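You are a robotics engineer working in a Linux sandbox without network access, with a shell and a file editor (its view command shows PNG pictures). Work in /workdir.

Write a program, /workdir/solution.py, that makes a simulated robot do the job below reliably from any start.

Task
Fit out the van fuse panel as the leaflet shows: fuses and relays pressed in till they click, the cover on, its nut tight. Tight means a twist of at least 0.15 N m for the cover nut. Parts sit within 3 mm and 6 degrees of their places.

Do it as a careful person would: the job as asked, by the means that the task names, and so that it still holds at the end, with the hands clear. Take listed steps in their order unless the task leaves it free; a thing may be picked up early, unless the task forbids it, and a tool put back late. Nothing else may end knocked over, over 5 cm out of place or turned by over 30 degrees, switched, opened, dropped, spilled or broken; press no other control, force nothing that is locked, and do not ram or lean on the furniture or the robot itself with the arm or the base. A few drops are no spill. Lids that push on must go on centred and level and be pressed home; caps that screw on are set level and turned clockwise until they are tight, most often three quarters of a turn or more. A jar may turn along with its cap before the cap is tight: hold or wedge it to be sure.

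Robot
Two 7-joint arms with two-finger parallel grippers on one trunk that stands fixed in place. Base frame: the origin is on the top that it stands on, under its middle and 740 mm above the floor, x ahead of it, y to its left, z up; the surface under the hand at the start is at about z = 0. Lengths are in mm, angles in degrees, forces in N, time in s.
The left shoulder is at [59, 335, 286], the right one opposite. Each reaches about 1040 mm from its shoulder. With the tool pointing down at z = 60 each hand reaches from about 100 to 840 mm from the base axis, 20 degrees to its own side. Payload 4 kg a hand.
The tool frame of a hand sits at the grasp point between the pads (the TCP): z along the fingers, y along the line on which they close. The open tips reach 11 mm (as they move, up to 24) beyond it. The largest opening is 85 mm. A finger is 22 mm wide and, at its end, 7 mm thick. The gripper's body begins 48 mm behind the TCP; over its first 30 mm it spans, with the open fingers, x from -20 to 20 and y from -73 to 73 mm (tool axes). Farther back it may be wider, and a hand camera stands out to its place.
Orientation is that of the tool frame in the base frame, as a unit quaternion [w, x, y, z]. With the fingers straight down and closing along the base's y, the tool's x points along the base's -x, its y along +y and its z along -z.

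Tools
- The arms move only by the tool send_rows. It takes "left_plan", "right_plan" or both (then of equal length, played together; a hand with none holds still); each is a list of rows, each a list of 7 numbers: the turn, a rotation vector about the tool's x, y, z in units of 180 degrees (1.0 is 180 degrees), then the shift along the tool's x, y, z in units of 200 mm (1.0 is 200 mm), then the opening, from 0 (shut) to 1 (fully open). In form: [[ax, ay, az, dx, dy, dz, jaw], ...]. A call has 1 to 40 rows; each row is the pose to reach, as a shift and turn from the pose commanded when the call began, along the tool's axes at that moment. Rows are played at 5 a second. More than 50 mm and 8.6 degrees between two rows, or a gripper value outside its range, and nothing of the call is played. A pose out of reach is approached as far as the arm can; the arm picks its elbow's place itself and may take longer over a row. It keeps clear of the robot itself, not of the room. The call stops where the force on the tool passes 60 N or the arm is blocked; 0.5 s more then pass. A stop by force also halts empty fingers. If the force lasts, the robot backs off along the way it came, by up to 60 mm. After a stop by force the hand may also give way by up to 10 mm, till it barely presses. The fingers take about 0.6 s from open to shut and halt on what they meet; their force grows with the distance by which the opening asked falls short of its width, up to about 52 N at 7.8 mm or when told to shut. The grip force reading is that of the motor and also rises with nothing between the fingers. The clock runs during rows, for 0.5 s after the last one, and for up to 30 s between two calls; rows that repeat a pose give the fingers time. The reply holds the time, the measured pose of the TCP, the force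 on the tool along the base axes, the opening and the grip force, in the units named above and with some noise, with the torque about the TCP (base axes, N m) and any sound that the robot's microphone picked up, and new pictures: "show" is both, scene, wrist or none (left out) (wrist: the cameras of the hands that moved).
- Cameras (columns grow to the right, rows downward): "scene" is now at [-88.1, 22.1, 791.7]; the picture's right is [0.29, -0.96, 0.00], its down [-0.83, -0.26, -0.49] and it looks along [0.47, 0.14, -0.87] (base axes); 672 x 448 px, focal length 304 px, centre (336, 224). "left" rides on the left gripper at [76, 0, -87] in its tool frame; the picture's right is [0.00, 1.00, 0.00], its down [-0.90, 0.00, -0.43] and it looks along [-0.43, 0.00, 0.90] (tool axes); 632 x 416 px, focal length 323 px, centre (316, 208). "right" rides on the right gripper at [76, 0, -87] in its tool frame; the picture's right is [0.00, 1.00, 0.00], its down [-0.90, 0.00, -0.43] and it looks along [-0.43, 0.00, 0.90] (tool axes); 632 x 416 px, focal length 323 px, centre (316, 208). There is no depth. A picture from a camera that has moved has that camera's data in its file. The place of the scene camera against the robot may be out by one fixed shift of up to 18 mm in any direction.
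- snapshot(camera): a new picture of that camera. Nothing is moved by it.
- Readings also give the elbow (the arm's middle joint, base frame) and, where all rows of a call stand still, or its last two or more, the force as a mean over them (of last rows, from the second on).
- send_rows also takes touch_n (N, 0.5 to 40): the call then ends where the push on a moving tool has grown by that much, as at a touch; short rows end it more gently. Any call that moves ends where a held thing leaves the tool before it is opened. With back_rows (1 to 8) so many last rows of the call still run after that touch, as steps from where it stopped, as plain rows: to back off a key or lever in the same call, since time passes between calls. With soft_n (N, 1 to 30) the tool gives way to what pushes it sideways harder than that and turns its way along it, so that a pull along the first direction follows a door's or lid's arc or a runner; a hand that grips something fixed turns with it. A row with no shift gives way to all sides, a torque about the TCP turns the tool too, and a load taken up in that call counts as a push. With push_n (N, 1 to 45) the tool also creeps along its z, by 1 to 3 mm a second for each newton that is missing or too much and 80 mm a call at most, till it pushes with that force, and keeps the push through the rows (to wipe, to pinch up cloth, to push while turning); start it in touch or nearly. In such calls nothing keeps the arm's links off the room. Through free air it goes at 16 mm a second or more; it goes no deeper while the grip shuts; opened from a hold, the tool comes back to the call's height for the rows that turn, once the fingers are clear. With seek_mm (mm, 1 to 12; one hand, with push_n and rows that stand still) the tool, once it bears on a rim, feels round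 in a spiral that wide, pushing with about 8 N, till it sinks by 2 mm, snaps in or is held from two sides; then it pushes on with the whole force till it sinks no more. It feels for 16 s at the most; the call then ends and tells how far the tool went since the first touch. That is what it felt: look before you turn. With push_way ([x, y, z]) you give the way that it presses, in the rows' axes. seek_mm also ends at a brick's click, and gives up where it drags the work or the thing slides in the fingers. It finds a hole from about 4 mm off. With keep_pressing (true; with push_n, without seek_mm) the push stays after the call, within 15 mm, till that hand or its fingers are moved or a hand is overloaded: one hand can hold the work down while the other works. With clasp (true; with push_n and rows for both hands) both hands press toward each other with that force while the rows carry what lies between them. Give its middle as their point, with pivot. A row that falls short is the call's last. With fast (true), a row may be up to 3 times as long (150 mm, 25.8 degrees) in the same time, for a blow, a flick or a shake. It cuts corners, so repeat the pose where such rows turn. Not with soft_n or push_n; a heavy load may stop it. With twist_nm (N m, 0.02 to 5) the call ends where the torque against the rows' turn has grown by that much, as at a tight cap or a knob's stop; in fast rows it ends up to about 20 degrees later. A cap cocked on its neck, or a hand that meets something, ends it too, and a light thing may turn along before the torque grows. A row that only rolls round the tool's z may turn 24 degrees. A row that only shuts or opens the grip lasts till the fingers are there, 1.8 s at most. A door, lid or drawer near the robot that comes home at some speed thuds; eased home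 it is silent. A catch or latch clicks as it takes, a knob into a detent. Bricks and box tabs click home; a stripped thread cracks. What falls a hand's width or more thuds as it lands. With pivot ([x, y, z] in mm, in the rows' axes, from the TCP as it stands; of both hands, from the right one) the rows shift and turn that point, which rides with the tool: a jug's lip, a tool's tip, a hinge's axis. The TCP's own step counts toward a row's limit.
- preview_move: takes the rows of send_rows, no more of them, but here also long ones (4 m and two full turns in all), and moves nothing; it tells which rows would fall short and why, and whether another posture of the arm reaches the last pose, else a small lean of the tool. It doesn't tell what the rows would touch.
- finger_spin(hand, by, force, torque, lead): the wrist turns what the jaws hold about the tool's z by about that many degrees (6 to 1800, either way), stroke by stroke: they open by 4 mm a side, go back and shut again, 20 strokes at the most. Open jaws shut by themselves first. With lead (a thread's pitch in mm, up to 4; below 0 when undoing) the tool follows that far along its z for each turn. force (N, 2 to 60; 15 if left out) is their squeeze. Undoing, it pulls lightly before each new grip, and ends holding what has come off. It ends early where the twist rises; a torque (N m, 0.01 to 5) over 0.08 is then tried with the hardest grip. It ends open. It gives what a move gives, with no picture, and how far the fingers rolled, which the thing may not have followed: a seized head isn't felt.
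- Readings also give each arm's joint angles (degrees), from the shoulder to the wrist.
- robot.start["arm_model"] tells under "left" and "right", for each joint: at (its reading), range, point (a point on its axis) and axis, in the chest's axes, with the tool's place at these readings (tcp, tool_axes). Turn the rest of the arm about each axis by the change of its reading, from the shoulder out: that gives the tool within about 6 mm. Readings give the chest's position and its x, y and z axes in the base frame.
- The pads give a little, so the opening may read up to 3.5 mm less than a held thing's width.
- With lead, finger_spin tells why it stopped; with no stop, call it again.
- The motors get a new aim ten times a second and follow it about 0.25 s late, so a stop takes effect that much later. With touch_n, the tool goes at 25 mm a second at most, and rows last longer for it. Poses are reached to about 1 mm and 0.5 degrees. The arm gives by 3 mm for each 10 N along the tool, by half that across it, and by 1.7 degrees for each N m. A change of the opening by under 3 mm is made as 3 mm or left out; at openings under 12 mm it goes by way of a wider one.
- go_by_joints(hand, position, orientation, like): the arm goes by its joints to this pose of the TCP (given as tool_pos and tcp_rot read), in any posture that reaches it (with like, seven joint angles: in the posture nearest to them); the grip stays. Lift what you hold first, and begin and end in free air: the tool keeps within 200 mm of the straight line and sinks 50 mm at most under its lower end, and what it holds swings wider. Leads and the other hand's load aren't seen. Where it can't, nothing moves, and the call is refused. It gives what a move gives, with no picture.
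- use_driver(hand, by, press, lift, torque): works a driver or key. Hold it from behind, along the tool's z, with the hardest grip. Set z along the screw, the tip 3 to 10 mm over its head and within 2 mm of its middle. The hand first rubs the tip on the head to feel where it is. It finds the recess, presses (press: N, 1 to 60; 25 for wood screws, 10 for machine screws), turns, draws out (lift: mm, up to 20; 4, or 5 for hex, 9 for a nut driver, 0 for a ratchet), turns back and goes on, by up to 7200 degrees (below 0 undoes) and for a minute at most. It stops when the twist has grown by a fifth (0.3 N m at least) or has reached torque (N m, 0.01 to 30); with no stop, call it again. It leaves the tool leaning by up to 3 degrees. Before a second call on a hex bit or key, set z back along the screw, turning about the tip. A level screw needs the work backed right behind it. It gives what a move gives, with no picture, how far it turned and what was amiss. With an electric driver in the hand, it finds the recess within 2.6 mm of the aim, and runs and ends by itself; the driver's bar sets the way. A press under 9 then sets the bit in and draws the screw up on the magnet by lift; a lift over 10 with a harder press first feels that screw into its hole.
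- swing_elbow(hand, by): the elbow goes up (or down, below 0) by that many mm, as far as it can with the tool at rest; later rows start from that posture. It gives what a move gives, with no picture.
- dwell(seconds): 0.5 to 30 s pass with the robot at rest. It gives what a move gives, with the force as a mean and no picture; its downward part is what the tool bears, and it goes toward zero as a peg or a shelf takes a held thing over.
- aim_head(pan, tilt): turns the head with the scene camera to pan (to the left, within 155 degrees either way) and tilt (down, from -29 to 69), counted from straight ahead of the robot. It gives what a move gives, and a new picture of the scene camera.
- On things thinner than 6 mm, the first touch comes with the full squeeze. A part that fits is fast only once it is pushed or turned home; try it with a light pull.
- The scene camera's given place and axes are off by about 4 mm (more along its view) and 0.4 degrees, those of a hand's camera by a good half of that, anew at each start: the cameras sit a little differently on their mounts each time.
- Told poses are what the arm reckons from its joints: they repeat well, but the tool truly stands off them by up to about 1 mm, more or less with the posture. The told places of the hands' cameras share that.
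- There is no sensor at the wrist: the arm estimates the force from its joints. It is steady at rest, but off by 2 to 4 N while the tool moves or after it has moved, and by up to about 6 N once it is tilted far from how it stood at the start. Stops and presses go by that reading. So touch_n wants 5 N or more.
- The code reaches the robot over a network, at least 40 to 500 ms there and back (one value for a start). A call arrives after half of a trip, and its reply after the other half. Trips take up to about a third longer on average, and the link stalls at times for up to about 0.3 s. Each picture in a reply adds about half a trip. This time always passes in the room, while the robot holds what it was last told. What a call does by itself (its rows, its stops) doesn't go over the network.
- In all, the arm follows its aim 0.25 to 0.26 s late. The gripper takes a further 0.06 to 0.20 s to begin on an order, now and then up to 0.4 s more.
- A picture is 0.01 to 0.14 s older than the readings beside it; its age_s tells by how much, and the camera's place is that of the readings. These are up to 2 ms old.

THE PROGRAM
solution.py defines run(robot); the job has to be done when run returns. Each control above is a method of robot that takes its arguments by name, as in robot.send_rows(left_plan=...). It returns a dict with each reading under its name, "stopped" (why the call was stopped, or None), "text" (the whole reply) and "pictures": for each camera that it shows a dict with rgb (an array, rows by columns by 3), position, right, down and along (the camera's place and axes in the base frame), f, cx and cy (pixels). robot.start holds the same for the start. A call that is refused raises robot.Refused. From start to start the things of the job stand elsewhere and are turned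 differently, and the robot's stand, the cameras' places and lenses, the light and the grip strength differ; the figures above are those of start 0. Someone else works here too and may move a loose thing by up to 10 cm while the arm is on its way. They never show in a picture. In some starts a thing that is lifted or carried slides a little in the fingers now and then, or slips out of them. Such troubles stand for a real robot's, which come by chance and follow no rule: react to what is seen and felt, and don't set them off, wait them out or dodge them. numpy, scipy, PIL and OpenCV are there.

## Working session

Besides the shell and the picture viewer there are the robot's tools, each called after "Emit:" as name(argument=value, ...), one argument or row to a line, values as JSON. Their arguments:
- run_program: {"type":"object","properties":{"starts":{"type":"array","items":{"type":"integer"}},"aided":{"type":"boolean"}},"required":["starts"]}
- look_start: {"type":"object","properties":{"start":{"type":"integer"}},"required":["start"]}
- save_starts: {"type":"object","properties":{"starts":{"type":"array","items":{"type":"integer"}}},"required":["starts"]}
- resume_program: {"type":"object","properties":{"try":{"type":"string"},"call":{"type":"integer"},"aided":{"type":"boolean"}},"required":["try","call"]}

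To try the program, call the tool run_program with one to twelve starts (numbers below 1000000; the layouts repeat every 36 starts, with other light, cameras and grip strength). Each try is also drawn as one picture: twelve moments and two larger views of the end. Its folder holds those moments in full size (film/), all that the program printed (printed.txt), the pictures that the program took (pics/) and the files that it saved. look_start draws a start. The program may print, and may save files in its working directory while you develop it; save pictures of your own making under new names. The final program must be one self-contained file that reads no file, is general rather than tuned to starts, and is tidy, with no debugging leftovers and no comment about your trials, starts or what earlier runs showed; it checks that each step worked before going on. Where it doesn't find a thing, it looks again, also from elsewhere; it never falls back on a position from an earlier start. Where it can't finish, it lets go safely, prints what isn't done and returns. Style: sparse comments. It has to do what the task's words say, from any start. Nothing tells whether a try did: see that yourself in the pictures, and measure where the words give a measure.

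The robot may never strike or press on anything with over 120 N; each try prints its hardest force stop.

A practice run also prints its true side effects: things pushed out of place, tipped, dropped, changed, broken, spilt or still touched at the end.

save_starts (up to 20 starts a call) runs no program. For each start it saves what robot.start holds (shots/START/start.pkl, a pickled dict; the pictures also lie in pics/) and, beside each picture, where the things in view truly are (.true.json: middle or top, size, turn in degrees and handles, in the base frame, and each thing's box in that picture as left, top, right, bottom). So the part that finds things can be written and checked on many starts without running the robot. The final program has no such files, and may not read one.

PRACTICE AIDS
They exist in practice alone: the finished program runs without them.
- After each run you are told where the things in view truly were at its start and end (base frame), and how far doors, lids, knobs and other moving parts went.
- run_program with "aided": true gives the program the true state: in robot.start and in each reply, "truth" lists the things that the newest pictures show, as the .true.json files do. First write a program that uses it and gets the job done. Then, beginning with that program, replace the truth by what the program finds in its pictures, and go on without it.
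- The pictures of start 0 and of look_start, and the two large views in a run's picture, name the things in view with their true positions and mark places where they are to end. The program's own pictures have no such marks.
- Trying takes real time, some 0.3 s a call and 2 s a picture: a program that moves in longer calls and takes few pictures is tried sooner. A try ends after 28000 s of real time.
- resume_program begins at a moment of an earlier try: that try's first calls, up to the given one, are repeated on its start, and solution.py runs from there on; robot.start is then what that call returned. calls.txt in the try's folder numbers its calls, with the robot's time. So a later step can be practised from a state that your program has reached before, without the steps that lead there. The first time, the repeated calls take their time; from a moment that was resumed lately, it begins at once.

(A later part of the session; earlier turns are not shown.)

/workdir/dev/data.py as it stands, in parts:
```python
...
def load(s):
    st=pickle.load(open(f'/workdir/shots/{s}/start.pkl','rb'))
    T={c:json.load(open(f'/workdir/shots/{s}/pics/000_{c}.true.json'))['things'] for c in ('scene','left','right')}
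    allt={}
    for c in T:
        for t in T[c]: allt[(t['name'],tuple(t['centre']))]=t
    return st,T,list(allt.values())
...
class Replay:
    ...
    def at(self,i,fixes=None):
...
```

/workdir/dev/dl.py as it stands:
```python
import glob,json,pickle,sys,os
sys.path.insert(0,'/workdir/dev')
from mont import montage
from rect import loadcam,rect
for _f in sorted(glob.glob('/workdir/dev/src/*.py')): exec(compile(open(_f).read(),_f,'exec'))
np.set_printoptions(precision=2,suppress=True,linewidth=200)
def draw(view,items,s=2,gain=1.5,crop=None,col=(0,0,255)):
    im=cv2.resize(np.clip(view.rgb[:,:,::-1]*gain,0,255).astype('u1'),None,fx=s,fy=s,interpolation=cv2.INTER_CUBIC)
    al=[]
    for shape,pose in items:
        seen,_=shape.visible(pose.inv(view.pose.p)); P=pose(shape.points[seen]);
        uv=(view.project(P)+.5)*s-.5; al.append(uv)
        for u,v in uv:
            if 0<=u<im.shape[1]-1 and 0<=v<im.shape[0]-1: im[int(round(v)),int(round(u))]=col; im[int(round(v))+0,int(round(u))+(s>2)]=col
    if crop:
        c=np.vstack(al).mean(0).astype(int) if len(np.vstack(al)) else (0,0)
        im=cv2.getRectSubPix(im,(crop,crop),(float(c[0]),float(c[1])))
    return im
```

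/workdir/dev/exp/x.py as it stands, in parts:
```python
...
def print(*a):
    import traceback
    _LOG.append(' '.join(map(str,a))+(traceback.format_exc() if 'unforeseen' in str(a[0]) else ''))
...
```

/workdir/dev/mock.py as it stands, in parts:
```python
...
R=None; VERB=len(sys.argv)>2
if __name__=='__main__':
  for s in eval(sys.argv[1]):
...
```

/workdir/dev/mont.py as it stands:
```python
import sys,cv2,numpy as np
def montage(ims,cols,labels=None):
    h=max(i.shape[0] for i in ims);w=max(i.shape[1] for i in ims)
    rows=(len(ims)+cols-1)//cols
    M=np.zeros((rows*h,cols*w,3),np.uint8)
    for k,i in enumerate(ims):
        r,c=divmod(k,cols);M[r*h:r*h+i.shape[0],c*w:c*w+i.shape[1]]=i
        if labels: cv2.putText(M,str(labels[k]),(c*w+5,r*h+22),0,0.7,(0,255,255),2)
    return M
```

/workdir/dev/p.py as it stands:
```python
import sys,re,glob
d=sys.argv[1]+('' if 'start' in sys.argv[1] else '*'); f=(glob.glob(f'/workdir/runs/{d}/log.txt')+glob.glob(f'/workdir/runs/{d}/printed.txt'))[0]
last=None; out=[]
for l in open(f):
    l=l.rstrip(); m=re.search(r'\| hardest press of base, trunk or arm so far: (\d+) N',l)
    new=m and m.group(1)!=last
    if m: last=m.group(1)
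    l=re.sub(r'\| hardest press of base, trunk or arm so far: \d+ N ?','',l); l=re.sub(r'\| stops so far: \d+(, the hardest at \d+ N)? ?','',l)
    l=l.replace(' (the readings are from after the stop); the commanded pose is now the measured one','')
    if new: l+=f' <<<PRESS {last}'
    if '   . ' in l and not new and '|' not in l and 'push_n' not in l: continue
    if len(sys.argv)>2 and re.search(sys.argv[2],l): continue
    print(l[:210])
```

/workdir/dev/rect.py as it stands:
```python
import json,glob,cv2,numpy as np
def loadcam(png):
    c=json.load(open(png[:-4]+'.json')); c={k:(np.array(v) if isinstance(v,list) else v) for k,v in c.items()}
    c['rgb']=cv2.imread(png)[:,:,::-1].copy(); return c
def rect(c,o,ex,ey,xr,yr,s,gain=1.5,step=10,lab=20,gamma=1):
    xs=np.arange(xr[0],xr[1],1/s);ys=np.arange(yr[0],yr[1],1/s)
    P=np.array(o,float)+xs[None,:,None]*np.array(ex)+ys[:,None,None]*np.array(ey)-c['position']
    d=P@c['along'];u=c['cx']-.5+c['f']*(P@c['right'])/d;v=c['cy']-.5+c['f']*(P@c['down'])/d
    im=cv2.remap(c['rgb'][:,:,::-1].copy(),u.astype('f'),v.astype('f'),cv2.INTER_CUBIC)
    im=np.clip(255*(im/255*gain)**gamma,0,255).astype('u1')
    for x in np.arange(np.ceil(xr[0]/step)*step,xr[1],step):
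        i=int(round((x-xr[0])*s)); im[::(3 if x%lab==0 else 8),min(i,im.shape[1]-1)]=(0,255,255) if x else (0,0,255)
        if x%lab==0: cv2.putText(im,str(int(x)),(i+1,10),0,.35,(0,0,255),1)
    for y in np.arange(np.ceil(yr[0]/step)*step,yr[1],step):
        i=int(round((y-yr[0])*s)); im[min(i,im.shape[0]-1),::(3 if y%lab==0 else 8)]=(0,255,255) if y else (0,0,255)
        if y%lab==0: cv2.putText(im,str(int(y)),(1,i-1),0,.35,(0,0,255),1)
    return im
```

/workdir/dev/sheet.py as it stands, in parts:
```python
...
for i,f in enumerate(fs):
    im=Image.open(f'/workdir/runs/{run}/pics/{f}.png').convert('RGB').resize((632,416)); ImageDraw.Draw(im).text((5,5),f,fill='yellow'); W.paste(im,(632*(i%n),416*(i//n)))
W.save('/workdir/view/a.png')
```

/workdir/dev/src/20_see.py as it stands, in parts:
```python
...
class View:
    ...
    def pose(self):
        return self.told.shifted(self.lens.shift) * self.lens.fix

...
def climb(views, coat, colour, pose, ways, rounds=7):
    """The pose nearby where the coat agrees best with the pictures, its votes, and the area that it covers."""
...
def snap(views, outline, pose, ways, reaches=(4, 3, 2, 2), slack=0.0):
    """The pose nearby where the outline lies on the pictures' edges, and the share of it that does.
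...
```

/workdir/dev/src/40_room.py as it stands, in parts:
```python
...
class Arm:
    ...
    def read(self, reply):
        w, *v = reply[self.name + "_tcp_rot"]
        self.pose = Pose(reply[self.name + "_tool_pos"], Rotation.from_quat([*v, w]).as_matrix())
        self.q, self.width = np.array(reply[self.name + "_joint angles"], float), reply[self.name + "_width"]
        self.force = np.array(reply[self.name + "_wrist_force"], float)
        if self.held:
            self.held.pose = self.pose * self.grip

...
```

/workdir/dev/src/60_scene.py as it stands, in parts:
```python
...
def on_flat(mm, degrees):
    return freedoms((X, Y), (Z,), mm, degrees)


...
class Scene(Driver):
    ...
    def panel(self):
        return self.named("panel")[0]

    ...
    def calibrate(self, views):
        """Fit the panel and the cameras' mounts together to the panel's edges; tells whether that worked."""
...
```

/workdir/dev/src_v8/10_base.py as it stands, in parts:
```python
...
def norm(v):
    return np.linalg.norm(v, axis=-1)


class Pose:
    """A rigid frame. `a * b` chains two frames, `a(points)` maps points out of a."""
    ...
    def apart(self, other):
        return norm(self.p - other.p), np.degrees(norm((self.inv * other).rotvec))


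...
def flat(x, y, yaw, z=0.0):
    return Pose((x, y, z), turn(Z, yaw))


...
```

```bash
cd /workdir; cat > solution.py <<'EOF'
def run(robot):
    s = robot.start
    for k in ("clock", "stopped", "right_tool_pos", "right_tcp_rot", "right_wrist_force", "right_width", "left_tool_pos", "left_wrist_force", "left_width"):
        print(k, s.get(k), end="; ")
    print()
    print([l for l in s["text"].splitlines() if not l.startswith(("left_", "right_", "chest", "head", "clock"))])
EOF
python3 dev/p.py 047_start110 'park|look_at' | sed -n '/FIT/,$p' | head -40 | cut -c1-210
```

```text
[27 98s] === FIT yellow fuse -72
[33 114s] grasp yellow fuse left cost 27 tilt 0 open 48 sharp 1.61 fit 0.80 up [1. 0. 0.] [519.97 678.49   4.45] d [0.72 0.21 0.  ] yaw 1.0
[37 125s]    width 34.0
[37 125s] hand_over left
[48 150s]    width 28.8
[48 150s] insert right
[51 160s] panel_in [-0.39  0.4   0.  ] 0.02
[54 169s]    . send_rows right {'touch_n': 7} p [365.3 302.   74.8] F [-0.7 -0.4  2.3] w 28.8 | stopped in row 11 (right hand): touch
[55 171s]    . send_rows right {'push_n': 33} p [365.8 302.9  68.2] F [ -5.8 -10.8  32.7] w 28.8 |
[56 176s]    . send_rows right {'push_n': 33} p [365.7 302.8  64.6] F [-3.1 -6.1 33.6] w 28.8 | heard: snap
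[57 178s]    . send_rows right {'push_n': 3} p [365.8 303.   64.6] F [-0.1  1.4  3.4] w 28.8 |
[60 184s]    done
[60 184s] === FIT green fuse -48
[67 204s] grasp green fuse left cost 29 tilt 0 open 48 sharp 1.61 fit 0.82 up [1. 0. 0.] [659.27 367.92   4.45] d [ 1.26 -0.17  0.  ] yaw 1.7
[71 215s]    width 33.5
[71 215s] hand_over left
[81 242s]    width 28.8
[81 242s] insert right
[88 259s] panel_in [-0.3   0.62  0.  ] 0.02
[91 268s]    . send_rows right {'touch_n': 7} p [348.7 285.3  71.3] F [-0.7 -0.9  1.5] w 28.8 | stopped in row 12 (right hand): touch
[92 271s]    . send_rows right {'push_n': 33} p [349.1 286.2  66.4] F [ -3.8 -12.2  33. ] w 28.8 | heard: snap
[93 273s]    . send_rows right {'push_n': 3} p [349.1 286.2  66.4] F [2.5 1.2 3.2] w 28.8 |
[96 279s]    done
[96 279s] === FIT yellow fuse -24
[98 284s] grasp yellow fuse left cost 23 tilt 0 open 48 sharp 1.62 fit 0.71 up [1. 0. 0.] [728.42 442.03   4.45] d [ 1.26 -0.5   0.  ] yaw -0.4
[102 295s]    width 33.5
[102 295s] hand_over left
[118 348s]    width 28.8
[118 348s] insert right
[124 360s] panel_in [-0.21 -0.03 -0.  ] -0.01
[127 368s]    . send_rows right {'touch_n': 7} p [331.3 268.6  77.9] F [-0.8 -0.7  1.3] w 28.8 | stopped in row 9 (right hand): touch
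[128 370s]    . send_rows right {'push_n': 21} p [332.2 269.6  77.9] F [-0.9 -6.5 21.3] w 28.8 |
[129 374s]    . send_rows right {'push_n': 21, 'seek_mm': 4.0} p [331.3 268.   66. ] F [-0.4 -0.8  0.6] w 28.8 | the right tool went since the first touch: [-1.0, -1.7, -11.8] | heard: snap | stopped in row 5 (
[132 380s]    done
[132 380s] === FIT orange fuse 24
[136 386s] STUDY orange fuse [309.78 407.57   4.45]
[148 417s]        orange fuse [309.97 408.16   4.45] up [ 1.  0. -0.] sharp 1.71 fit 0.75 studied True d [ 0.66 -0.17  0.  ] yaw 0.5
[150 423s] grasp orange fuse left cost 44 tilt 15 open 43 sharp 1.71 fit 0.75 up [ 1.  0. -0.] [309.97 408.16   4.45] d [ 0.66 -0.17  0.  ] yaw 0.5
[154 434s]    width 28.8
[154 434s] hand_over left
```

Emit:
resume_program(
  try="046_start110",
  call=53,
)

```text
start 110: the program ran to its end; ended at 184 s after 0 calls; force stops 0; side effects: fp fuse2 is still touched; picture: runs/048_start110/film.png
truly, at the start (base frame, mm): fuse cover middle [201.0, -12.0, 18.0], turned -129.0 degrees; yellow fuse middle [721.0, 441.0, 5.0], turned -166.0 degrees; green fuse middle [653.0, 372.0, 5.0], turned 142.0 degrees; yellow fuse middle [515.0, 683.0, 5.0], turned 132.0 degrees; orange fuse middle [303.0, 409.0, 5.0], turned 174.0 degrees; red fuse middle [577.0, 358.0, 5.0], turned -2.0 degrees; blue fuse middle [652.0, 548.0, 5.0], turned -18.0 degrees; plug-in relay middle [65.0, 203.0, 14.0], turned 148.0 degrees; plug-in relay middle [159.0, 276.0, 14.0], turned -80.0 degrees; cover nut middle [477.0, 244.0, 7.0], turned -144.0 degrees; brown fuse middle [537.0, 523.0, 20.0], turned -135.0 degrees; fuse holder middle [537.0, 523.0, 8.0], turned -135.0 degrees; leaflet middle [679.0, 105.0, 133.0], turned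 -129.0 degrees; relay holder middle [106.0, 92.0, 8.0], turned -135.0 degrees
truly, at the end (base frame, mm): fuse cover middle [201.0, -12.0, 18.0], turned -129.0 degrees; yellow fuse middle [721.0, 441.0, 5.0], turned -166.0 degrees; green fuse middle [653.0, 372.0, 5.0], turned 142.0 degrees; yellow fuse middle [372.0, 309.0, 51.0], turned -135.0 degrees; orange fuse middle [303.0, 409.0, 5.0], turned 174.0 degrees; red fuse middle [577.0, 358.0, 5.0], turned -2.0 degrees; blue fuse middle [652.0, 548.0, 5.0], turned -18.0 degrees; plug-in relay middle [65.0, 203.0, 14.0], turned 148.0 degrees; plug-in relay middle [159.0, 276.0, 14.0], turned -80.0 degrees; cover nut middle [477.0, 244.0, 7.0], turned -144.0 degrees; brown fuse middle [537.0, 523.0, 20.0], turned -135.0 degrees; fuse holder middle [537.0, 523.0, 8.0], turned -135.0 degrees; relay holder middle [106.0, 92.0, 8.0], turned -135.0 degrees; leaflet middle [679.0, 105.0, 133.0], turned -129.0 degrees
clock 183.6; stopped stopped in row 7 (right hand): the force on the tool changed by as much as was asked; the commanded pose now lies on the row's line, as far along as the tool got; right_tool_pos [369.7, 306.6, 83.9]; right_tcp_rot [0.122, -0.38, 0.916, 0.053]; right_wrist_force [0.2, 0.1, 1.2]; right_width 28.8; left_tool_pos [450.3, 449.8, 400.0]; left_wrist_force [1.0, -2.5, 0.3]; left_width 47.6; 
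["right joints allow a turn about the tool's z of: [150.0, -230.0]", "stopped in row 7 (right hand): the force on the tool changed by as much as was asked; the commanded pose now lies on the row's line, as far along as the tool got"]
```

Emit:
resume_program(
  try="046_start110",
  call=55,
)

```text
start 110: the program ran to its end; ended at 198 s after 0 calls; force stops 0; side effects: fp fuse2 is still touched; picture: runs/049_start110/film.png
truly, at the start (base frame, mm): fuse cover middle [201.0, -12.0, 18.0], turned -129.0 degrees; yellow fuse middle [721.0, 441.0, 5.0], turned -166.0 degrees; green fuse middle [653.0, 372.0, 5.0], turned 142.0 degrees; yellow fuse middle [515.0, 683.0, 5.0], turned 132.0 degrees; orange fuse middle [303.0, 409.0, 5.0], turned 174.0 degrees; red fuse middle [577.0, 358.0, 5.0], turned -2.0 degrees; blue fuse middle [652.0, 548.0, 5.0], turned -18.0 degrees; plug-in relay middle [65.0, 203.0, 14.0], turned 148.0 degrees; plug-in relay middle [159.0, 276.0, 14.0], turned -80.0 degrees; cover nut middle [477.0, 244.0, 7.0], turned -144.0 degrees; brown fuse middle [537.0, 523.0, 20.0], turned -135.0 degrees; fuse holder middle [537.0, 523.0, 8.0], turned -135.0 degrees; leaflet middle [679.0, 105.0, 133.0], turned -129.0 degrees; relay holder middle [106.0, 92.0, 8.0], turned -135.0 degrees
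truly, at the end (base frame, mm): fuse cover middle [201.0, -12.0, 18.0], turned -129.0 degrees; yellow fuse middle [721.0, 441.0, 5.0], turned -166.0 degrees; green fuse middle [653.0, 372.0, 5.0], turned 142.0 degrees; yellow fuse middle [367.0, 304.0, 40.0], turned -135.0 degrees; orange fuse middle [303.0, 409.0, 5.0], turned 174.0 degrees; red fuse middle [577.0, 358.0, 5.0], turned -2.0 degrees; blue fuse middle [652.0, 548.0, 5.0], turned -18.0 degrees; plug-in relay middle [65.0, 203.0, 14.0], turned 148.0 degrees; plug-in relay middle [159.0, 276.0, 14.0], turned -80.0 degrees; cover nut middle [477.0, 244.0, 7.0], turned -144.0 degrees; brown fuse middle [537.0, 523.0, 20.0], turned -135.0 degrees; fuse holder middle [537.0, 523.0, 8.0], turned -135.0 degrees; relay holder middle [106.0, 92.0, 8.0], turned -135.0 degrees; leaflet middle [679.0, 105.0, 133.0], turned -129.0 degrees
clock 197.3; stopped stopped in row 5 (right hand): it sank and bears again, or is held from two sides; the commanded pose is now the measured one; right_tool_pos [365.8, 302.2, 71.5]; right_tcp_rot [0.127, -0.378, 0.915, 0.065]; right_wrist_force [1.1, -2.0, 1.5]; right_width 28.8; left_tool_pos [450.3, 449.8, 400.0]; left_wrist_force [0.7, -2.4, 0.4]; left_width 47.6; 
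["right joints allow a turn about the tool's z of: [150.0, -230.0]", 'the right tool went since the first touch: [-5.8, -6.7, -12.0]', 'stopped in row 5 (right hand): it sank and bears again, or is held from two sides; the commanded pose is now the measured one']
```

Emit:
resume_program(
  try="046_start110",
  call=85,
)

```text
start 110: the program ran to its end; ended at 298 s after 0 calls; force stops 0; side effects: fp fuse2 is still touched; picture: runs/050_start110/film.png
truly, at the start (base frame, mm): fuse cover middle [201.0, -12.0, 18.0], turned -129.0 degrees; yellow fuse middle [721.0, 441.0, 5.0], turned -166.0 degrees; green fuse middle [653.0, 372.0, 5.0], turned 142.0 degrees; yellow fuse middle [515.0, 683.0, 5.0], turned 132.0 degrees; orange fuse middle [303.0, 409.0, 5.0], turned 174.0 degrees; red fuse middle [577.0, 358.0, 5.0], turned -2.0 degrees; blue fuse middle [652.0, 548.0, 5.0], turned -18.0 degrees; plug-in relay middle [65.0, 203.0, 14.0], turned 148.0 degrees; plug-in relay middle [159.0, 276.0, 14.0], turned -80.0 degrees; cover nut middle [477.0, 244.0, 7.0], turned -144.0 degrees; brown fuse middle [537.0, 523.0, 20.0], turned -135.0 degrees; fuse holder middle [537.0, 523.0, 8.0], turned -135.0 degrees; leaflet middle [679.0, 105.0, 133.0], turned -129.0 degrees; relay holder middle [106.0, 92.0, 8.0], turned -135.0 degrees
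truly, at the end (base frame, mm): fuse cover middle [201.0, -12.0, 18.0], turned -129.0 degrees; yellow fuse middle [721.0, 441.0, 5.0], turned -166.0 degrees; green fuse middle [653.0, 372.0, 5.0], turned 142.0 degrees; yellow fuse middle [373.0, 309.0, 51.0], turned -137.0 degrees; orange fuse middle [303.0, 409.0, 5.0], turned 174.0 degrees; red fuse middle [577.0, 358.0, 5.0], turned -2.0 degrees; blue fuse middle [652.0, 548.0, 5.0], turned -18.0 degrees; plug-in relay middle [65.0, 203.0, 14.0], turned 148.0 degrees; plug-in relay middle [159.0, 276.0, 14.0], turned -80.0 degrees; cover nut middle [477.0, 244.0, 7.0], turned -144.0 degrees; brown fuse middle [537.0, 523.0, 20.0], turned -135.0 degrees; fuse holder middle [537.0, 523.0, 8.0], turned -135.0 degrees; relay holder middle [106.0, 92.0, 8.0], turned -135.0 degrees; leaflet middle [679.0, 105.0, 133.0], turned -129.0 degrees
clock 297.6; stopped stopped in row 6 (left hand): the force on the tool changed by as much as was asked; the commanded pose now lies on the row's line, as far along as the tool got; right_tool_pos [-149.7, -300.1, 399.9]; right_tcp_rot [-0.001, 0.708, -0.706, 0.001]; right_wrist_force [0.0, 0.2, -0.4]; right_width 0.0; left_tool_pos [375.7, 311.1, 75.7]; left_wrist_force [2.0, -1.2, 1.6]; left_width 29.1; 
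["left joints allow a turn about the tool's z of: [110.0, -360.0]", "stopped in row 6 (left hand): the force on the tool changed by as much as was asked; the commanded pose now lies on the row's line, as far along as the tool got"]
```

```bash
cd /workdir/dev; cat data.py | head -80; cat exp/d1_nomain.py | cut -c1-220 | head -120; cat ../runs/046_start110/pics/070_right.json
```

```text
from dl import *
exec(open('/workdir/dev/exp/common.py').read())
def load(s):
    st=pickle.load(open(f'/workdir/shots/{s}/start.pkl','rb'))
    T={c:json.load(open(f'/workdir/shots/{s}/pics/000_{c}.true.json'))['things'] for c in ('scene','left','right')}
    allt={}
    for c in T:
        for t in T[c]: allt[(t['name'],tuple(t['centre']))]=t
    return st,T,list(allt.values())
def panel_guess(things):
    h=[t for t in things if t['name']=='fuse holder']; r=[t for t in things if t['name']=='relay holder']
    return h,r
class Rob:
    class Refused(Exception): pass
def setup(s,cls=None):
    S,T,A=load(s); r=Rob(); r.start=S; D=(cls or Scene)(r)
    V=[D.view(S['pictures'][c],a) for c,a in zip(('scene','left','right'),[None]+D.arms)]
    return D,V,[true_thing(t) for t in A]
def yawerr(a,b,sym): return (yaw_of(a)-yaw_of(b)+sym/2)%sym-sym/2
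def boxes(im,v,things,col,s=1):
    for t in things:
        bs=t.model.boxes
        if t.model is LEAFLET: segs=[(np.array((x,y,0.)),np.array((x,38,265.))) for x in(-210,210) for y in(-96,96)]+[(np.array((-210,y,z)),np.array((210,y,z))) for y,z in((96,0.),(-96,0.),(38,265.))]
        else: segs=[e[:2] for b in (bs if t.model in(FUSE,RELAY) else [t.model.body]) for e in b.edges()]
        for a,b in segs:
            P=t.pose(np.array([a,b]))
            if v.pose.inv(P)[:,2].min()<20: continue
            uv=((v.project(P)+.5)*s-.5)*16
            cv2.line(im,*[tuple(int(c) for c in np.clip(u,-99999,99999)) for u in uv],col,1,cv2.LINE_AA,4)
    return im
def pic(v,s=1): return cv2.resize(np.clip(v.colour[:,:,::-1]*110,0,255).astype('u1'),None,fx=s,fy=s,interpolation=cv2.INTER_CUBIC)
MODELS={**{k:v[0] for k,v in SMALL.items()},**{k:v[0] for k,v in LARGE.items()}}
class Replay:
    def __init__(self,run,cls=None):
        d=(glob.glob(f'/workdir/runs/{run}')+glob.glob(f'/workdir/runs/{run}*'))[0]; self.s=int(d.split('start')[-1]); self.rec=pickle.load(open(d+'/records.pkl','rb'))
        r=Rob(); r.start=load(self.s%36)[0]; self.D=(cls or Fitter)(r)
    def at(self,i,fixes=None):
        r=self.rec[i]; D=self.D; D.things=[]
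        for t in r['things']:
            x=Thing(t['name'],MODELS[t['name']],Pose(*t['pose']),t['sharp'],t['fit']); x.fitted=t['fitted']; x.studied=t.get('studied',False); D.things.append(x)
        for l,f in zip([D.head]+[a.lens for a in D.arms],fixes or r['fixes']): l.fix=Pose(*f)
        D.head.shift=r.get('shift',np.zeros(3))
        for a,s in zip(D.arms,r['arms']):
            a.q,a.pose,a.width=s['q'],Pose(*s['pose']),s['width']; a.aim=a.pose; a.held=None if s['held'] is None else D.things[s['held']]; a.grip=s['grip'] and Pose(*s['grip'])
        if r['table'] is not None and D.cells is None and i>5:
            D.table=r['table']; D.cells=CELLS[D.inset(CELLS)>0]; D.seen=np.zeros(len(D.cells))
        D.slot=r['slot']; pic=dict(r['pic']); pic['rgb']=cv2.imdecode(pic['rgb'],1)
        v=D.view(pic,r['arm'] and D.arms[HANDS.index(r['arm'])]); v.truth=r['truth']; v.n=r['n']; v.raw=Pose(pic['position'],v.told.R); return v

import time as _time
_Fitter=Fitter
import builtins
_LOG=[]
def print(*a):
    import traceback
    _LOG.append(' '.join(map(str,a))+(traceback.format_exc() if 'unforeseen' in str(a[0]) else ''))
def _yawerr(a,b,sym): return (yaw_of(a)-yaw_of(b)+sym/2)%sym-sym/2
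class Fitter(_Fitter):
    clock=0; ncall=0; truth=[]; swings=[]
    def call(self,control,**a):
        now=_time.process_time(); idle=min(30,now-getattr(self,'cpu',now)); before=self.clock; qs=[x.q for x in self.arms]
        try:
            try: r=super().call(control,**a)
            finally: self.cpu=_time.process_time()
            if control=='go_by_joints': self.swings.append(dict(n=self.ncall+1,hand=a['hand'],qs=qs,like=a['like'],end=[x.q for x in self.arms],dt=r['clock']-before,idle=idle,text=r['text'][-300:],held=[x.held and x.held
        except Failed as e:
            if control=='go_by_joints': self.swings.append(dict(n=self.ncall+1,hand=a['hand'],qs=qs,like=a['like'],end=None,dt=None,idle=idle,text=str(e),held=[x.held and x.held.name for x in self.arms],w=[x.width for x 
            self.say('REFUSED',e,{k:np.round(v,1) for k,v in a.items() if k in('like','position')},[x.q for x in self.arms]); raise
        self.clock=r.get('clock',self.clock); self.ncall+=1
        if r.get('truth') is not None and r.get('pictures'): self.truth=r['truth']
        extra=[l for l in r.get('text','').split('\n') if 'joints allow' not in l and not any(l.startswith(k) for k in('left_','right_','clock','chest','head pan','picture')) and l.strip()]
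        if r.get('stopped') or (extra and control!='snapshot') or 'push_n' in a:
            h=a.get('hand') or ('left' if 'left_plan' in a else 'right'); arm=self.arms[HANDS.index(h)]
            self.say('   .',control,h,{k:v for k,v in a.items() if k.endswith(('_n','_mm'))},'p',arm.pose.p,'F',arm.force,'w',arm.width,'|',' | '.join(extra).replace('the force on the tool changed by as much as was asked
        return r
    def say(self,*a): print(f'[{self.ncall} {self.clock:.0f}s]',*a)
    def err(self,t):
        T=[true_thing(x) for x in self.truth if x['name']!='brown fuse']
        T=[x for x in T if x.name==t.name]
        if not T: return 'no truth'
        x=min(T,key=lambda x:norm(x.pose.p-t.pose.p))
        ax=2 if t.model in(FUSE,RELAY) and abs(x.pose.R[2,2])<0.7 else 0
        return f'd {t.pose.p-x.pose.p} yaw {_yawerr(t.pose.R[:,ax],x.pose.R[:,ax],360 if ax==2 else 180):.1f}'
    def listing(self):
        for t in self.things:
            if not t.fitted: self.say('      ',t.name,t.pose.p,f'up {t.pose.R[2].round(1)} sharp {t.sharp:.2f} fit {t.fit:.2f}',self.err(t))
    def survey(self):
        self.truth=self.robot.start.get('truth',[])
        t=_time.process_time(); super().survey(); self.truth=self.robot.start.get('truth',[])
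        self.say('survey cpu',_time.process_time()-t,'panel',self.panel.pose.p,yaw_of(self.panel.pose.R[:,0]))
        for l in [self.head]+[a.lens for a in self.arms]: self.say('   fix',l.fix.p,np.degrees(l.fix.rotvec))
        self.listing()
    def fit(self,name,slot):
        self.say('=== FIT',name,slot); super().fit(name,slot)
    def grasp(self,plan,thing):
        self.say('grasp',thing.name,plan.arm.name,f'cost {plan.cost:.0f} tilt {np.degrees(np.arccos(-plan.end.R[2,2].clip(-1,1))):.0f} open {plan.index:.0f} sharp {thing.sharp:.2f} fit {thing.fit:.2f} up {thing.pose.R[2]
        super().grasp(plan,thing); self.say('   width',plan.arm.width)
    def gauge(self,a):
        g=a.grip; v=super().gauge(a); h=a.grip; t=a.held
        T=[x for x in self.truth if x['name']=={'relay':'plug-in relay','nut':'cover nut','cover':'fuse cover'}.get(t.name,t.name)]
        c=(a.pose*g)((t.model.corners.min(0)+t.model.corners.max(0))/2)
        d=T and min(((np.array(x['centre'])-c)@a.pose.R for x in T),key=norm)
        if h is not g or (T and norm(d)>2.2): self.say('gauge',a.name,*(('SLID',h.p-g.p,np.degrees(Pose(R=h.R@g.R.T).rotvec)) if h is not g else ()),'w',a.width,'| true shift',d,'down',-Z@a.pose.R)
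        return v
    def study(self,name,point):
        self.say('STUDY',name,point); super().study(name,point)
        for t in self.named(name): self.say('      ',t.name,t.pose.p,f'up {t.pose.R[2].round(2)} sharp {t.sharp:.2f} fit {t.fit:.2f} studied {t.studied}',self.err(t))
    def press(self,arm,thing): self.say('PRESS'); return super().press(arm,thing)
    def scan(self): self.say('SCAN'); super().scan(); self.listing()
    def panel_in(self,view):
        p=super().panel_in(view); d=self.panel.pose.inv*p
        self.say('panel_in',d.p,np.degrees(d.rotvec[2]).round(2)); return p
    def hand_over(self,giver,grips):
        self.say('hand_over',giver.name); super().hand_over(giver,grips); self.say('   width',self.other(giver).width)
    def insert(self,stroke,seek):
        self.say('insert',stroke.arm.name); super().insert(stroke,seek); self.say('   done')
    def put_down(self,arm): self.say('PUT_DOWN',arm.name); super().put_down(arm)
    def lose(self,arm): self.say('LOSE',arm.name,arm.held.pose.p,'panel frame',self.panel.pose.inv(arm.held.pose.p)); super().lose(arm)
    def park(self,arm,avoid): self.say('park',arm.name); super().park(arm,avoid)
    def look_at(self,point,*a,**k): self.say('look_at',np.array(point)); return super().look_at(point,*a,**k)
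    def tighten(self,nut): self.say('tighten'); super().tighten(nut)
    def swing(self,arm,q,target=None):
        q0=arm.q
        try: ok=super().swing(arm,q,target)
        except Failed as e:
            if 'posture' in str(e): self.say('POSTURE from',q0,'to',q,'at',arm.q)
            raise
        if not ok: self.say('BUMP',arm.name,'from',q0,'to',q,'at',arm.q,arm.pose.apart(target or arm.chain.tool(q)),self.back and self.panel.pose.inv(arm.balls(arm.q)[0,[8,14,18],:3]).round().tolist())
        return ok
    records=[]
    def view(self,picture,arm=None):
        v=super().view(picture,arm)
        pic=dict(picture); pic['rgb']=cv2.imencode('.png',np.ascontiguousarray(picture['rgb']))[1]
        P=lambda p:None if p is None else (p.p,p.R)
        import sys; f=sys._getframe(1); stack=[]
        while f and len(stack)<6: stack.append(f.f_code.co_name); f=f.f_back
        self.records.append(dict(n=self.ncall,pic=pic,arm=arm and arm.name,stack=stack,truth=self.truth,slot=getattr(self,'slot',None),
            shift=self.head.shift.copy(),fixes=[P(l.fix) for l in [self.head]+[a.lens for a in self.arms]],
            arms=[dict(q=a.q,pose=P(a.pose),width=a.width,grip=P(a.grip),held=a.held and self.things.index(a.held)) for a in self.arms],
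            things=[dict(name=t.name,pose=P(t.pose),sharp=t.sharp,fit=t.fit,fitted=t.fitted,studied=t.studied) for t in self.things],table=self.table))
        return v
{"position": [302.3, 237.1, 211.5], "right": [-0.7078, 0.7064, 0.0016], "down": [0.538, 0.5376, 0.6493], "along": [0.4579, 0.4604, -0.7605], "f": 323.1, "cx": 316.0, "cy": 208.0, "age_s": 0.02}
```

```bash
cd /workdir/runs; paste <(head -33 046_start110/calls.txt) <(head -33 047_start110/calls.txt) | tail -30; ls 047_start110/pics | grep png | head -14 | tr '\n' ' '; for f in 007_left 010_left 012_left 027_right 030_right 034_right 035_scene; do echo $f; cut -c1-60 046_start110/pics/$f.json; cut -c1-60 047_start110/pics/$f.json; done; cd ../dev; python3 p.py 047_start110 'zzzz' | head -32 | cut -c1-170; cat dl.py
```

```text
4 17.8 s go_by_joints	4 17.5 s go_by_joints
5 18.2 s snapshot	5 17.9 s snapshot
6 28.6 s go_by_joints	6 28.4 s go_by_joints
7 29.0 s snapshot	7 28.8 s snapshot
8 32.5 s go_by_joints	8 32.3 s go_by_joints
9 32.9 s snapshot	9 32.7 s snapshot
10 37.2 s go_by_joints	10 37.9 s go_by_joints
11 40.0 s go_by_joints	11 40.5 s go_by_joints
12 43.7 s go_by_joints	12 43.0 s go_by_joints
13 46.6 s go_by_joints	13 47.0 s go_by_joints
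14 50.0 s go_by_joints	14 49.7 s go_by_joints
15 54.2 s go_by_joints	15 53.8 s go_by_joints
16 57.6 s go_by_joints	16 57.1 s go_by_joints
17 60.8 s go_by_joints	17 59.6 s go_by_joints
18 63.4 s go_by_joints	18 61.9 s go_by_joints
19 63.9 s snapshot	19 62.3 s snapshot
20 74.7 s go_by_joints	20 72.4 s go_by_joints
21 75.2 s snapshot	21 72.8 s snapshot
22 79.3 s go_by_joints	22 77.0 s go_by_joints
23 83.3 s go_by_joints	23 80.9 s go_by_joints
24 83.8 s snapshot	24 81.3 s snapshot
25 84.4 s snapshot	25 82.0 s snapshot
26 100.3 s go_by_joints	26 97.8 s go_by_joints
27 100.7 s snapshot	27 98.3 s snapshot
28 106.0 s go_by_joints	28 102.5 s go_by_joints
29 109.0 s go_by_joints	29 103.9 s go_by_joints
30 113.1 s go_by_joints	30 107.0 s go_by_joints
31 119.0 s go_by_joints	31 110.1 s go_by_joints
32 119.5 s snapshot	32 113.8 s go_by_joints
33 122.9 s send_rows	33 114.3 s snapshot
000_left.png 000_right.png 000_scene.png 007_left.png 010_left.png 012_left.png 026_right.png 030_right.png 034_right.png 035_scene.png 038_right.png 046_left.png 055_left.png 069_right.png 007_left
{"position": [405.5, 207.8, 286.5], "right": [0.4991, 0.8666
{"position": [405.8, 208.0, 286.5], "right": [0.5003, 0.8658
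010_left
{"position": [479.9, 165.4, 158.9], "right": [-0.4975, -0.86
{"position": [479.7, 165.8, 159.6], "right": [-0.4984, -0.86
012_left
{"position": [383.7, 360.7, 217.2], "right": [0.8656, -0.500
{"position": [383.5, 360.2, 217.7], "right": [0.866, -0.5001
027_right
{"position": [369.7, 173.2, 287.3], "right": [0.8664, 0.4993
030_right
{"position": [412.9, 99.7, 159.6], "right": [-0.8645, -0.502
{"position": [412.8, 100.0, 159.4], "right": [-0.866, -0.500
034_right
{"position": [218.1, 195.5, 218.0], "right": [-0.5047, 0.863
{"position": [217.4, 195.6, 218.1], "right": [-0.5034, 0.864
035_scene
{"position": [-105.1, 51.7, 792.0], "right": [0.6855, -0.728
{"position": [-105.1, 51.7, 792.0], "right": [0.6855, -0.728
[0 0s] look_at [322.56 256.85  34.  ]
[0 0s] park right
[5 18s] look_at [322.56 256.85  34.  ]
[7 28s] look_at [322.56 256.85  34.  ]
[9 32s] look_at [322.56 256.85  34.  ]
[9 32s] park left
[19 62s] look_at [322.56 256.85  34.  ]
[21 72s] look_at [322.56 256.85  34.  ]
[25 81s] STUDY cover [199.04 -12.6    0.  ]
[25 81s] look_at [199.04 -12.6    6.  ]
[27 98s]        cover [200.47 -12.53   0.  ] up [0. 0. 1.] sharp 0.95 fit 0.90 studied True d [-0.53 -0.53  0.  ] yaw -0.3
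[27 98s] survey cpu 18.417281860000003 panel [314.39 251.23  -0.01] -135.03289583717438
[27 98s]    fix [ 1.71  6.83 -9.1 ] [-0.21 -0.2  -0.27]
[27 98s]    fix [-0.43  1.26  1.87] [ 0.52 -0.03  0.07]
[27 98s]    fix [ 0.17 -2.03  2.42] [-0.04 -0.23  0.03]
[27 98s]        panel [314.39 251.23  -0.01] up [-0. -0.  1.] sharp 0.40 fit 0.91 no truth
[27 98s]        leaflet [670.61  96.06   0.  ] up [0. 0. 1.] sharp 0.09 fit 0.73 d [-8.39 -8.94  0.  ] yaw 1.9
[27 98s]        fuse holder [536.59 522.94   0.  ] up [0. 0. 1.] sharp 0.82 fit 0.64 d [-0.41 -0.06  0.  ] yaw 0.0
[27 98s]        relay holder [106.09  91.96   0.  ] up [0. 0. 1.] sharp 0.74 fit 0.65 d [ 0.09 -0.04  0.  ] yaw -0.0
[27 98s]        cover [200.47 -12.53   0.  ] up [0. 0. 1.] sharp 0.95 fit 0.90 d [-0.53 -0.53  0.  ] yaw -0.3
[27 98s]        red fuse [570.26 358.19   4.45] up [1. 0. 0.] sharp 0.73 fit 0.95 d [-0.39 -0.04  0.  ] yaw -0.0
[27 98s]        orange fuse [309.31 408.36   4.45] up [1. 0. 0.] sharp 1.03 fit 0.95 d [-0.    0.02  0.  ] yaw -0.1
[27 98s]        nut [476.85 244.05   7.  ] up [0. 0. 1.] sharp 0.96 fit 0.83 d [-0.15  0.05  0.  ] yaw 52.4
[27 98s]        relay [ 65.63 200.97  14.  ] up [1. 0. 0.] sharp 0.83 fit 0.49 d [-4.04  0.88  0.  ] yaw 30.8
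[27 98s]        relay [157.62 281.13  14.  ] up [1. 0. 0.] sharp 0.90 fit 0.95 d [-0.43 -0.28  0.  ] yaw 0.3
[27 98s]        blue fuse [645.83 549.95   4.45] up [1. 0. 0.] sharp 0.74 fit 0.93 d [-0.13 -0.02  0.  ] yaw -2.5
[27 98s]        yellow fuse [520.57 679.84   4.45] up [1. 0. 0.] sharp 0.83 fit 0.80 d [1.32 1.56 0.  ] yaw 2.8
[27 98s]        green fuse [657.   368.28   4.45] up [1. 0. 0.] sharp 0.63 fit 0.60 d [-1.    0.19  0.  ] yaw -3.6
[27 98s]        nut [723.22 440.56   7.  ] up [0. 0. 1.] sharp 0.54 fit 0.60 d [246.22 196.56   0.  ] yaw -57.7
[27 98s] === FIT yellow fuse -72
[33 114s] grasp yellow fuse left cost 27 tilt 0 open 48 sharp 1.61 fit 0.80 up [1. 0. 0.] [519.97 678.49   4.45] d [0.72 0.21 0.  ] yaw 1.0
[37 125s]    width 34.0
import glob,json,pickle,sys,os
sys.path.insert(0,'/workdir/dev')
from mont import montage
from rect import loadcam,rect
for _f in sorted(glob.glob('/workdir/dev/src/*.py')): exec(compile(open(_f).read(),_f,'exec'))
np.set_printoptions(precision=2,suppress=True,linewidth=200)
def draw(view,items,s=2,gain=1.5,crop=None,col=(0,0,255)):
    im=cv2.resize(np.clip(view.rgb[:,:,::-1]*gain,0,255).astype('u1'),None,fx=s,fy=s,interpolation=cv2.INTER_CUBIC)
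    al=[]
    for shape,pose in items:
        seen,_=shape.visible(pose.inv(view.pose.p)); P=pose(shape.points[seen]);
        uv=(view.project(P)+.5)*s-.5; al.append(uv)
        for u,v in uv:
            if 0<=u<im.shape[1]-1 and 0<=v<im.shape[0]-1: im[int(round(v)),int(round(u))]=col; im[int(round(v))+0,int(round(u))+(s>2)]=col
    if crop:
        c=np.vstack(al).mean(0).astype(int) if len(np.vstack(al)) else (0,0)
        im=cv2.getRectSubPix(im,(crop,crop),(float(c[0]),float(c[1])))
    return imcut: 047_start110/pics/027_right.json: No such file or directory
```

```bash
cd /workdir/dev; export OMP_NUM_THREADS=1 OPENBLAS_NUM_THREADS=1; cat > t20.py <<'EOF'
from data import *
def swap(R,i,run,f):
    r=R.rec[i]; j=json.load(open(f'/workdir/runs/{run}/pics/{f}.json'))
    im=cv2.imread(f'/workdir/runs/{run}/pics/{f}.png')[:,:,::-1]
    r['pic']=dict(j,rgb=cv2.imencode('.png',np.ascontiguousarray(im))[1])
    if r['arm']:
        told=Pose(j['position'],Rotation.from_matrix(np.column_stack([j['right'],j['down'],j['along']])).as_matrix())
        tool=told*MOUNT.inv; a=r['arms'][HANDS.index(r['arm'])]; a['pose']=(tool.p,tool.R)
if __name__=='__main__':
  for own in (0,1):
    R=Replay('047_start110')
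    if own:
        for i,f in enumerate('000_scene 000_left 000_right 007_left 010_left 012_left 027_right 030_right 034_right 035_scene'.split()): swap(R,i,'046_start110',f)
    V=[R.at(i) for i in range(10)]; D=R.D
    print([v.arm and v.arm.name for v in V], D.panel.pose.p)
    near=[v for v in V if v.arm]
    T=flat(314.39,251.23,-135.03)
    p=climb(near, PANEL.coat, None, D.panel.pose, on_flat(10, 2))[0]; print('climb',(T.inv*p).p)
    p,sh=snap(near, PANEL.outline, p, on_flat(4, 1), (8, 6, 4, 3)); print('snap',(T.inv*p).p,sh)
    _align=align
    def align(*a):
        x,s=_align(*a)
        if len(x)>10: print('share',s)
        return x,s
    D.calibrate(V); align=_align
    print((T.inv*D.panel.pose).p,[ (l.fix.p) for l in [D.head]+[a.lens for a in D.arms]])
EOF
python3 t20.py
```

```text
[None, 'left', 'right', 'left', 'left', 'left', 'right', 'right', 'right', None] [322.56 256.85   0.  ]
climb [-7.16  1.38  0.  ]
snap [-5.53  0.85  0.  ] 0.4343695782230103
[-0.    0.   -0.01] [array([ 1.71,  6.83, -9.1 ]), array([-0.43,  1.26,  1.87]), array([ 0.17, -2.03,  2.42])]
[None, 'left', 'right', 'left', 'left', 'left', 'right', 'right', 'right', None] [322.56 256.85   0.  ]
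climb [-6.89  2.96  0.  ]
snap [-5.05  1.99  0.  ] 0.4392178975537456
[ 0.54  0.44 -0.  ] [array([ 1.5 ,  7.13, -9.63]), array([-2.88,  3.85,  1.45]), array([ 0.02, -2.89,  2.73])]
```

```bash
cd /workdir/dev; export OMP_NUM_THREADS=1 OPENBLAS_NUM_THREADS=1; ls -d ../runs/*/records.pkl | sed 's/.*runs.//; s/.records.pkl//' | tr '\n' ' '; cat > t21.py <<'EOF'
from data import *
from t20 import swap
import time
def survey_views(run,own=None):
    R=Replay(run)
    idx=[i for i,r in enumerate(R.rec) if 'survey' in r['stack'] and 'study' not in r['stack'] and not np.any(r['fixes'][1][0]) and not np.any(r['fixes'][2][0])]
    if own:
        for i,f in enumerate('000_scene 000_left 000_right 007_left 010_left 012_left 027_right 030_right 034_right 035_scene'.split()): swap(R,i,own,f)
    V=[R.at(i) for i in idx]; last=R.rec[-1]
    good=Pose(*[t for t in last['things'] if t['name']=='panel'][0]['pose'])
    return R,V,idx[-1],good,[Pose(*f) for f in last['fixes']]
shares=[]
_align=align
def align(*a):
    x,s=_align(*a)
    if len(x)==24: shares.append(s)
    return x,s
import dl; dl.align=align
if __name__=='__main__':
  rng=np.random.default_rng(1)
  for run in sys.argv[2:]:
    own=None
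    if run=='own': run,own='047_start110','046_start110'
    R,V,i,good,fixes=survey_views(run,own); D=R.D
    out=[]; t=time.process_time()
    for k in range(int(sys.argv[1])):
        R.at(i); p0=D.panel.pose
        if k: D.panel.pose=good*flat(rng.uniform(-20,20),rng.uniform(-12,12),rng.uniform(-3,3))
        D.head.shift=np.zeros(3)
        shares.clear(); ok=D.calibrate(V); d=good.inv*D.panel.pose
        out.append(f"{'' if ok else 'X'}{norm(d.p):.1f}/{max(a.lens.fix.apart(f)[0] for a,f in zip(D.arms,fixes[1:])):.1f}/{max(shares or [0]):.2f}")
    print(run,len(V),'first',(good.inv*p0).p[:2].round(0),' '.join(out),f'{(time.process_time()-t)/int(sys.argv[1]):.1f}s',flush=True)
EOF
python3 t21.py 6 own 047_start110 043_start76 043_start80 043_start85 043_start87 043_start88 043_start89
```

```text
019_start3 021_start1 021_start22 023_start22 026_start1 026_start32 031_start0 031_start14 031_start28 031_start7 032_start1 032_start22 032_start25 032_start31 032_start35 032_start5 033_start3 033_start31 033_start5 034_start3 034_start31 034_start5 036_start19 036_start3 036_start32 037_start39 037_start47 037_start56 037_start68 038_start10 038_start2 038_start6 038_start9 039_start10 039_start24 039_start27 039_start30 040_start10 040_start24 040_start27 040_start30 042_start24 042_start3 042_start30 043_start76 043_start80 043_start85 043_start87 043_start88 043_start89 044_start12 044_start18 044_start21 047_start110 047_start110 10 first [-10.   2.] 0.7/3.6/0.77 1.3/3.2/0.77 0.7/3.7/0.77 1.2/2.9/0.77 0.7/3.6/0.77 0.7/3.7/0.77 0.9s
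047_start110 10 first [-10.   2.] 0.0/0.0/0.84 0.0/0.0/0.84 0.0/0.0/0.84 0.0/0.0/0.84 0.0/0.0/0.84 0.0/0.0/0.84 0.8s
043_start76 10 first [-6. -3.] 0.0/0.0/0.91 0.0/0.0/0.91 0.0/0.0/0.91 0.0/0.0/0.91 0.0/0.0/0.91 0.0/0.0/0.91 0.9s
043_start80 10 first [ 2. 14.] 0.0/0.0/0.90 0.0/0.0/0.90 0.0/0.0/0.90 0.0/0.1/0.90 0.0/0.0/0.90 0.0/0.0/0.90 0.8s
043_start85 10 first [ 9. -0.] 0.0/0.0/0.80 0.0/0.1/0.80 0.0/0.1/0.80 0.0/0.1/0.80 0.0/0.1/0.80 0.0/0.1/0.80 0.9s
043_start87 10 first [-11.  -1.] 0.0/0.0/0.90 0.0/0.0/0.90 0.0/0.0/0.90 0.0/0.0/0.90 0.0/0.0/0.90 0.0/0.0/0.90 0.9s
043_start88 10 first [ -6. -16.] 0.0/0.0/0.88 0.0/0.1/0.88 0.0/0.1/0.88 0.0/0.1/0.88 0.0/0.1/0.88 0.0/0.1/0.88 0.8s
043_start89 10 first [11.  1.] 0.0/0.0/0.88 0.0/0.0/0.88 0.0/0.1/0.88 0.0/0.0/0.88 0.0/0.1/0.88 0.0/0.0/0.88 0.8s
```

```bash
cd /workdir/dev; export OMP_NUM_THREADS=1 OPENBLAS_NUM_THREADS=1; cat > t22.py <<'EOF'
from data import *
from t20 import swap
T=flat(314.39,251.23,-135.03)
for run,fs in (('046_start110','046_left 056_left 070_right 089_right 091_right 097_left 100_left 102_left 109_left 120_left 131_left'),('047_start110','046_left 055_left 069_right')):
  for f in fs.split():
    j=json.load(open(f'/workdir/runs/{run}/pics/{f}.json'))
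    told=Pose(j['position'],Rotation.from_matrix(np.column_stack([j['right'],j['down'],j['along']])).as_matrix()); tool=T.inv*told*MOUNT.inv
    print(run[:3],f,'tool in panel',tool.p,'z',tool.R[:,2],'y',tool.R[:,1],'age',j['age_s'])
R=Replay('047_start110')
for i,r in enumerate(R.rec[:16]): print(i,r['n'],r['arm'],r['stack'][:3],[a['grip'] and (a['grip'][0],a['grip'][1][:,2]) for a in r['arms']])
EOF
python3 t22.py
```

```text
046 046_left tool in panel [-453.96 -162.27  104.28] z [-0. -0. -1.] y [ 0.  1. -0.] age 0.051
046 056_left tool in panel [ 65.79 123.55 162.68] z [ 0.55 -0.14 -0.82] y [ 0.79 -0.2   0.57] age 0.028
046 070_right tool in panel [-77.07   1.21 147.21] z [-0.26 -0.   -0.97] y [ 0. -1.  0.] age 0.02
046 089_right tool in panel [-81.2   26.38 146.01] z [-0.   -0.26 -0.97] y [-1.  0.  0.] age 0.023
046 091_right tool in panel [-74.79  24.91 132.79] z [ 0. -0. -1.] y [-0.97  0.25 -0.  ] age 0.023
046 097_left tool in panel [-106.57   -5.67  131.93] z [ 0. -0. -1.] y [ 0.26 -0.96  0.  ] age 0.021
046 100_left tool in panel [-121.8   -35.9   119.23] z [ 0.48  0.13 -0.86] y [0.83 0.23 0.5 ] age 0.03
046 102_left tool in panel [-97.47   0.96 139.79] z [ 0.26  0.   -0.97] y [ 0.03 -1.    0.01] age 0.039
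046 109_left tool in panel [-88.07   1.67 139.48] z [ 0.28 -0.01 -0.96] y [ 0.   -1.    0.01] age 0.039
046 120_left tool in panel [-85.63   1.28 139.73] z [ 0.18 -0.   -0.98] y [-0. -1.  0.] age 0.029
046 131_left tool in panel [-85.25   1.82 139.69] z [ 0.18 -0.   -0.98] y [-0. -1.  0.] age 0.041
047 046_left tool in panel [-448.69 -162.53  104.09] z [-0.  0. -1.] y [0. 1. 0.] age 0.021
047 055_left tool in panel [132.64  53.71 154.21] z [ 0.84 -0.22 -0.5 ] y [ 0.49 -0.13  0.86] age 0.046
047 069_right tool in panel [-71.29   0.31 146.62] z [-0.01 -0.   -1.  ] y [-0.  1. -0.] age 0.049
0 0 None ['survey', 'survey', 'run'] [None, None]
1 0 left ['survey', 'survey', 'run'] [None, None]
2 0 right ['survey', 'survey', 'run'] [None, None]
3 5 left ['look', 'look_at', 'look_at'] [None, None]
4 7 left ['look', 'look_at', 'look_at'] [None, None]
5 9 left ['look', 'look_at', 'look_at'] [None, None]
6 19 right ['look', 'look_at', 'look_at'] [None, None]
7 21 right ['look', 'look_at', 'look_at'] [None, None]
8 24 right ['look', 'look_at', 'look_at'] [None, None]
9 25 None ['look', 'survey', 'survey'] [None, None]
10 27 right ['look', 'look_at', 'look_at'] [None, None]
11 33 left ['look', 'pick', 'fit'] [None, None]
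12 40 left ['look', 'gauge', 'gauge'] [(array([-0.03,  6.35, 20.25]), array([-0.,  1.,  0.])), None]
13 51 right ['look', 'gauge', 'gauge'] [(array([-0.03,  6.35, 20.25]), array([-0.,  1.,  0.])), (array([ 0.  ,  0.  , 25.53]), array([-0., -0., -1.]))]
14 67 left ['look', 'pick', 'fit'] [(array([-0.03,  6.35, 20.25]), array([-0.,  1.,  0.])), (array([ 0.  ,  0.  , 25.53]), array([-0., -0., -1.]))]
15 73 left ['look', 'gauge', 'gauge'] [(array([-0.33, -6.35, 20.45]), array([-0., -1., -0.])), (array([ 0.  ,  0.  , 25.53]), array([-0., -0., -1.]))]
```

```bash
cd /workdir/dev; export OMP_NUM_THREADS=1 OPENBLAS_NUM_THREADS=1; python3 - <<'EOF'
s=open('t20.py').read()
s=s.replace("""    r['pic']=dict(j,""","""    old=r['pic']; r['pic']=dict(j,""")
s=s.replace("""tool=told*MOUNT.inv; a=r['arms'][HANDS.index(r['arm'])]; a['pose']=(tool.p,tool.R)""","""a=r['arms'][HANDS.index(r['arm'])]; was=Pose(old['position'],Rotation.from_matrix(np.column_stack([old['right'],old['down'],old['along']])).as_matrix())
        tool=told*was.inv*Pose(*a['pose']); a['pose']=(tool.p,tool.R)""")
open('t20.py','w').write(s)
EOF
python3 t20.py; python3 t21.py 12 own
```

```text
[None, 'left', 'right', 'left', 'left', 'left', 'right', 'right', 'right', None] [322.56 256.85   0.  ]
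climb [-7.16  1.38  0.  ]
snap [-5.53  0.85  0.  ] 0.4343695782230103
[-0.    0.   -0.01] [array([ 1.71,  6.83, -9.1 ]), array([-0.43,  1.26,  1.87]), array([ 0.17, -2.03,  2.42])]
[None, 'left', 'right', 'left', 'left', 'left', 'right', 'right', 'right', None] [322.56 256.85   0.  ]
climb [-7.01  2.05  0.  ]
snap [-5.42  0.82  0.  ] 0.40502713441924826
[ 0.15  0.14 -0.01] [array([ 1.51,  6.9 , -9.03]), array([0.27, 0.92, 1.96]), array([ 0.18, -1.99,  2.19])]
047_start110 10 first [-10.   2.] 0.2/0.8/0.85 0.2/0.8/0.85 0.2/0.8/0.85 0.2/0.8/0.85 0.2/0.8/0.85 0.2/0.8/0.85 0.2/0.8/0.85 0.2/0.8/0.85 0.2/0.8/0.85 0.2/0.8/0.85 0.2/0.8/0.85 0.2/0.8/0.85 1.0s
```

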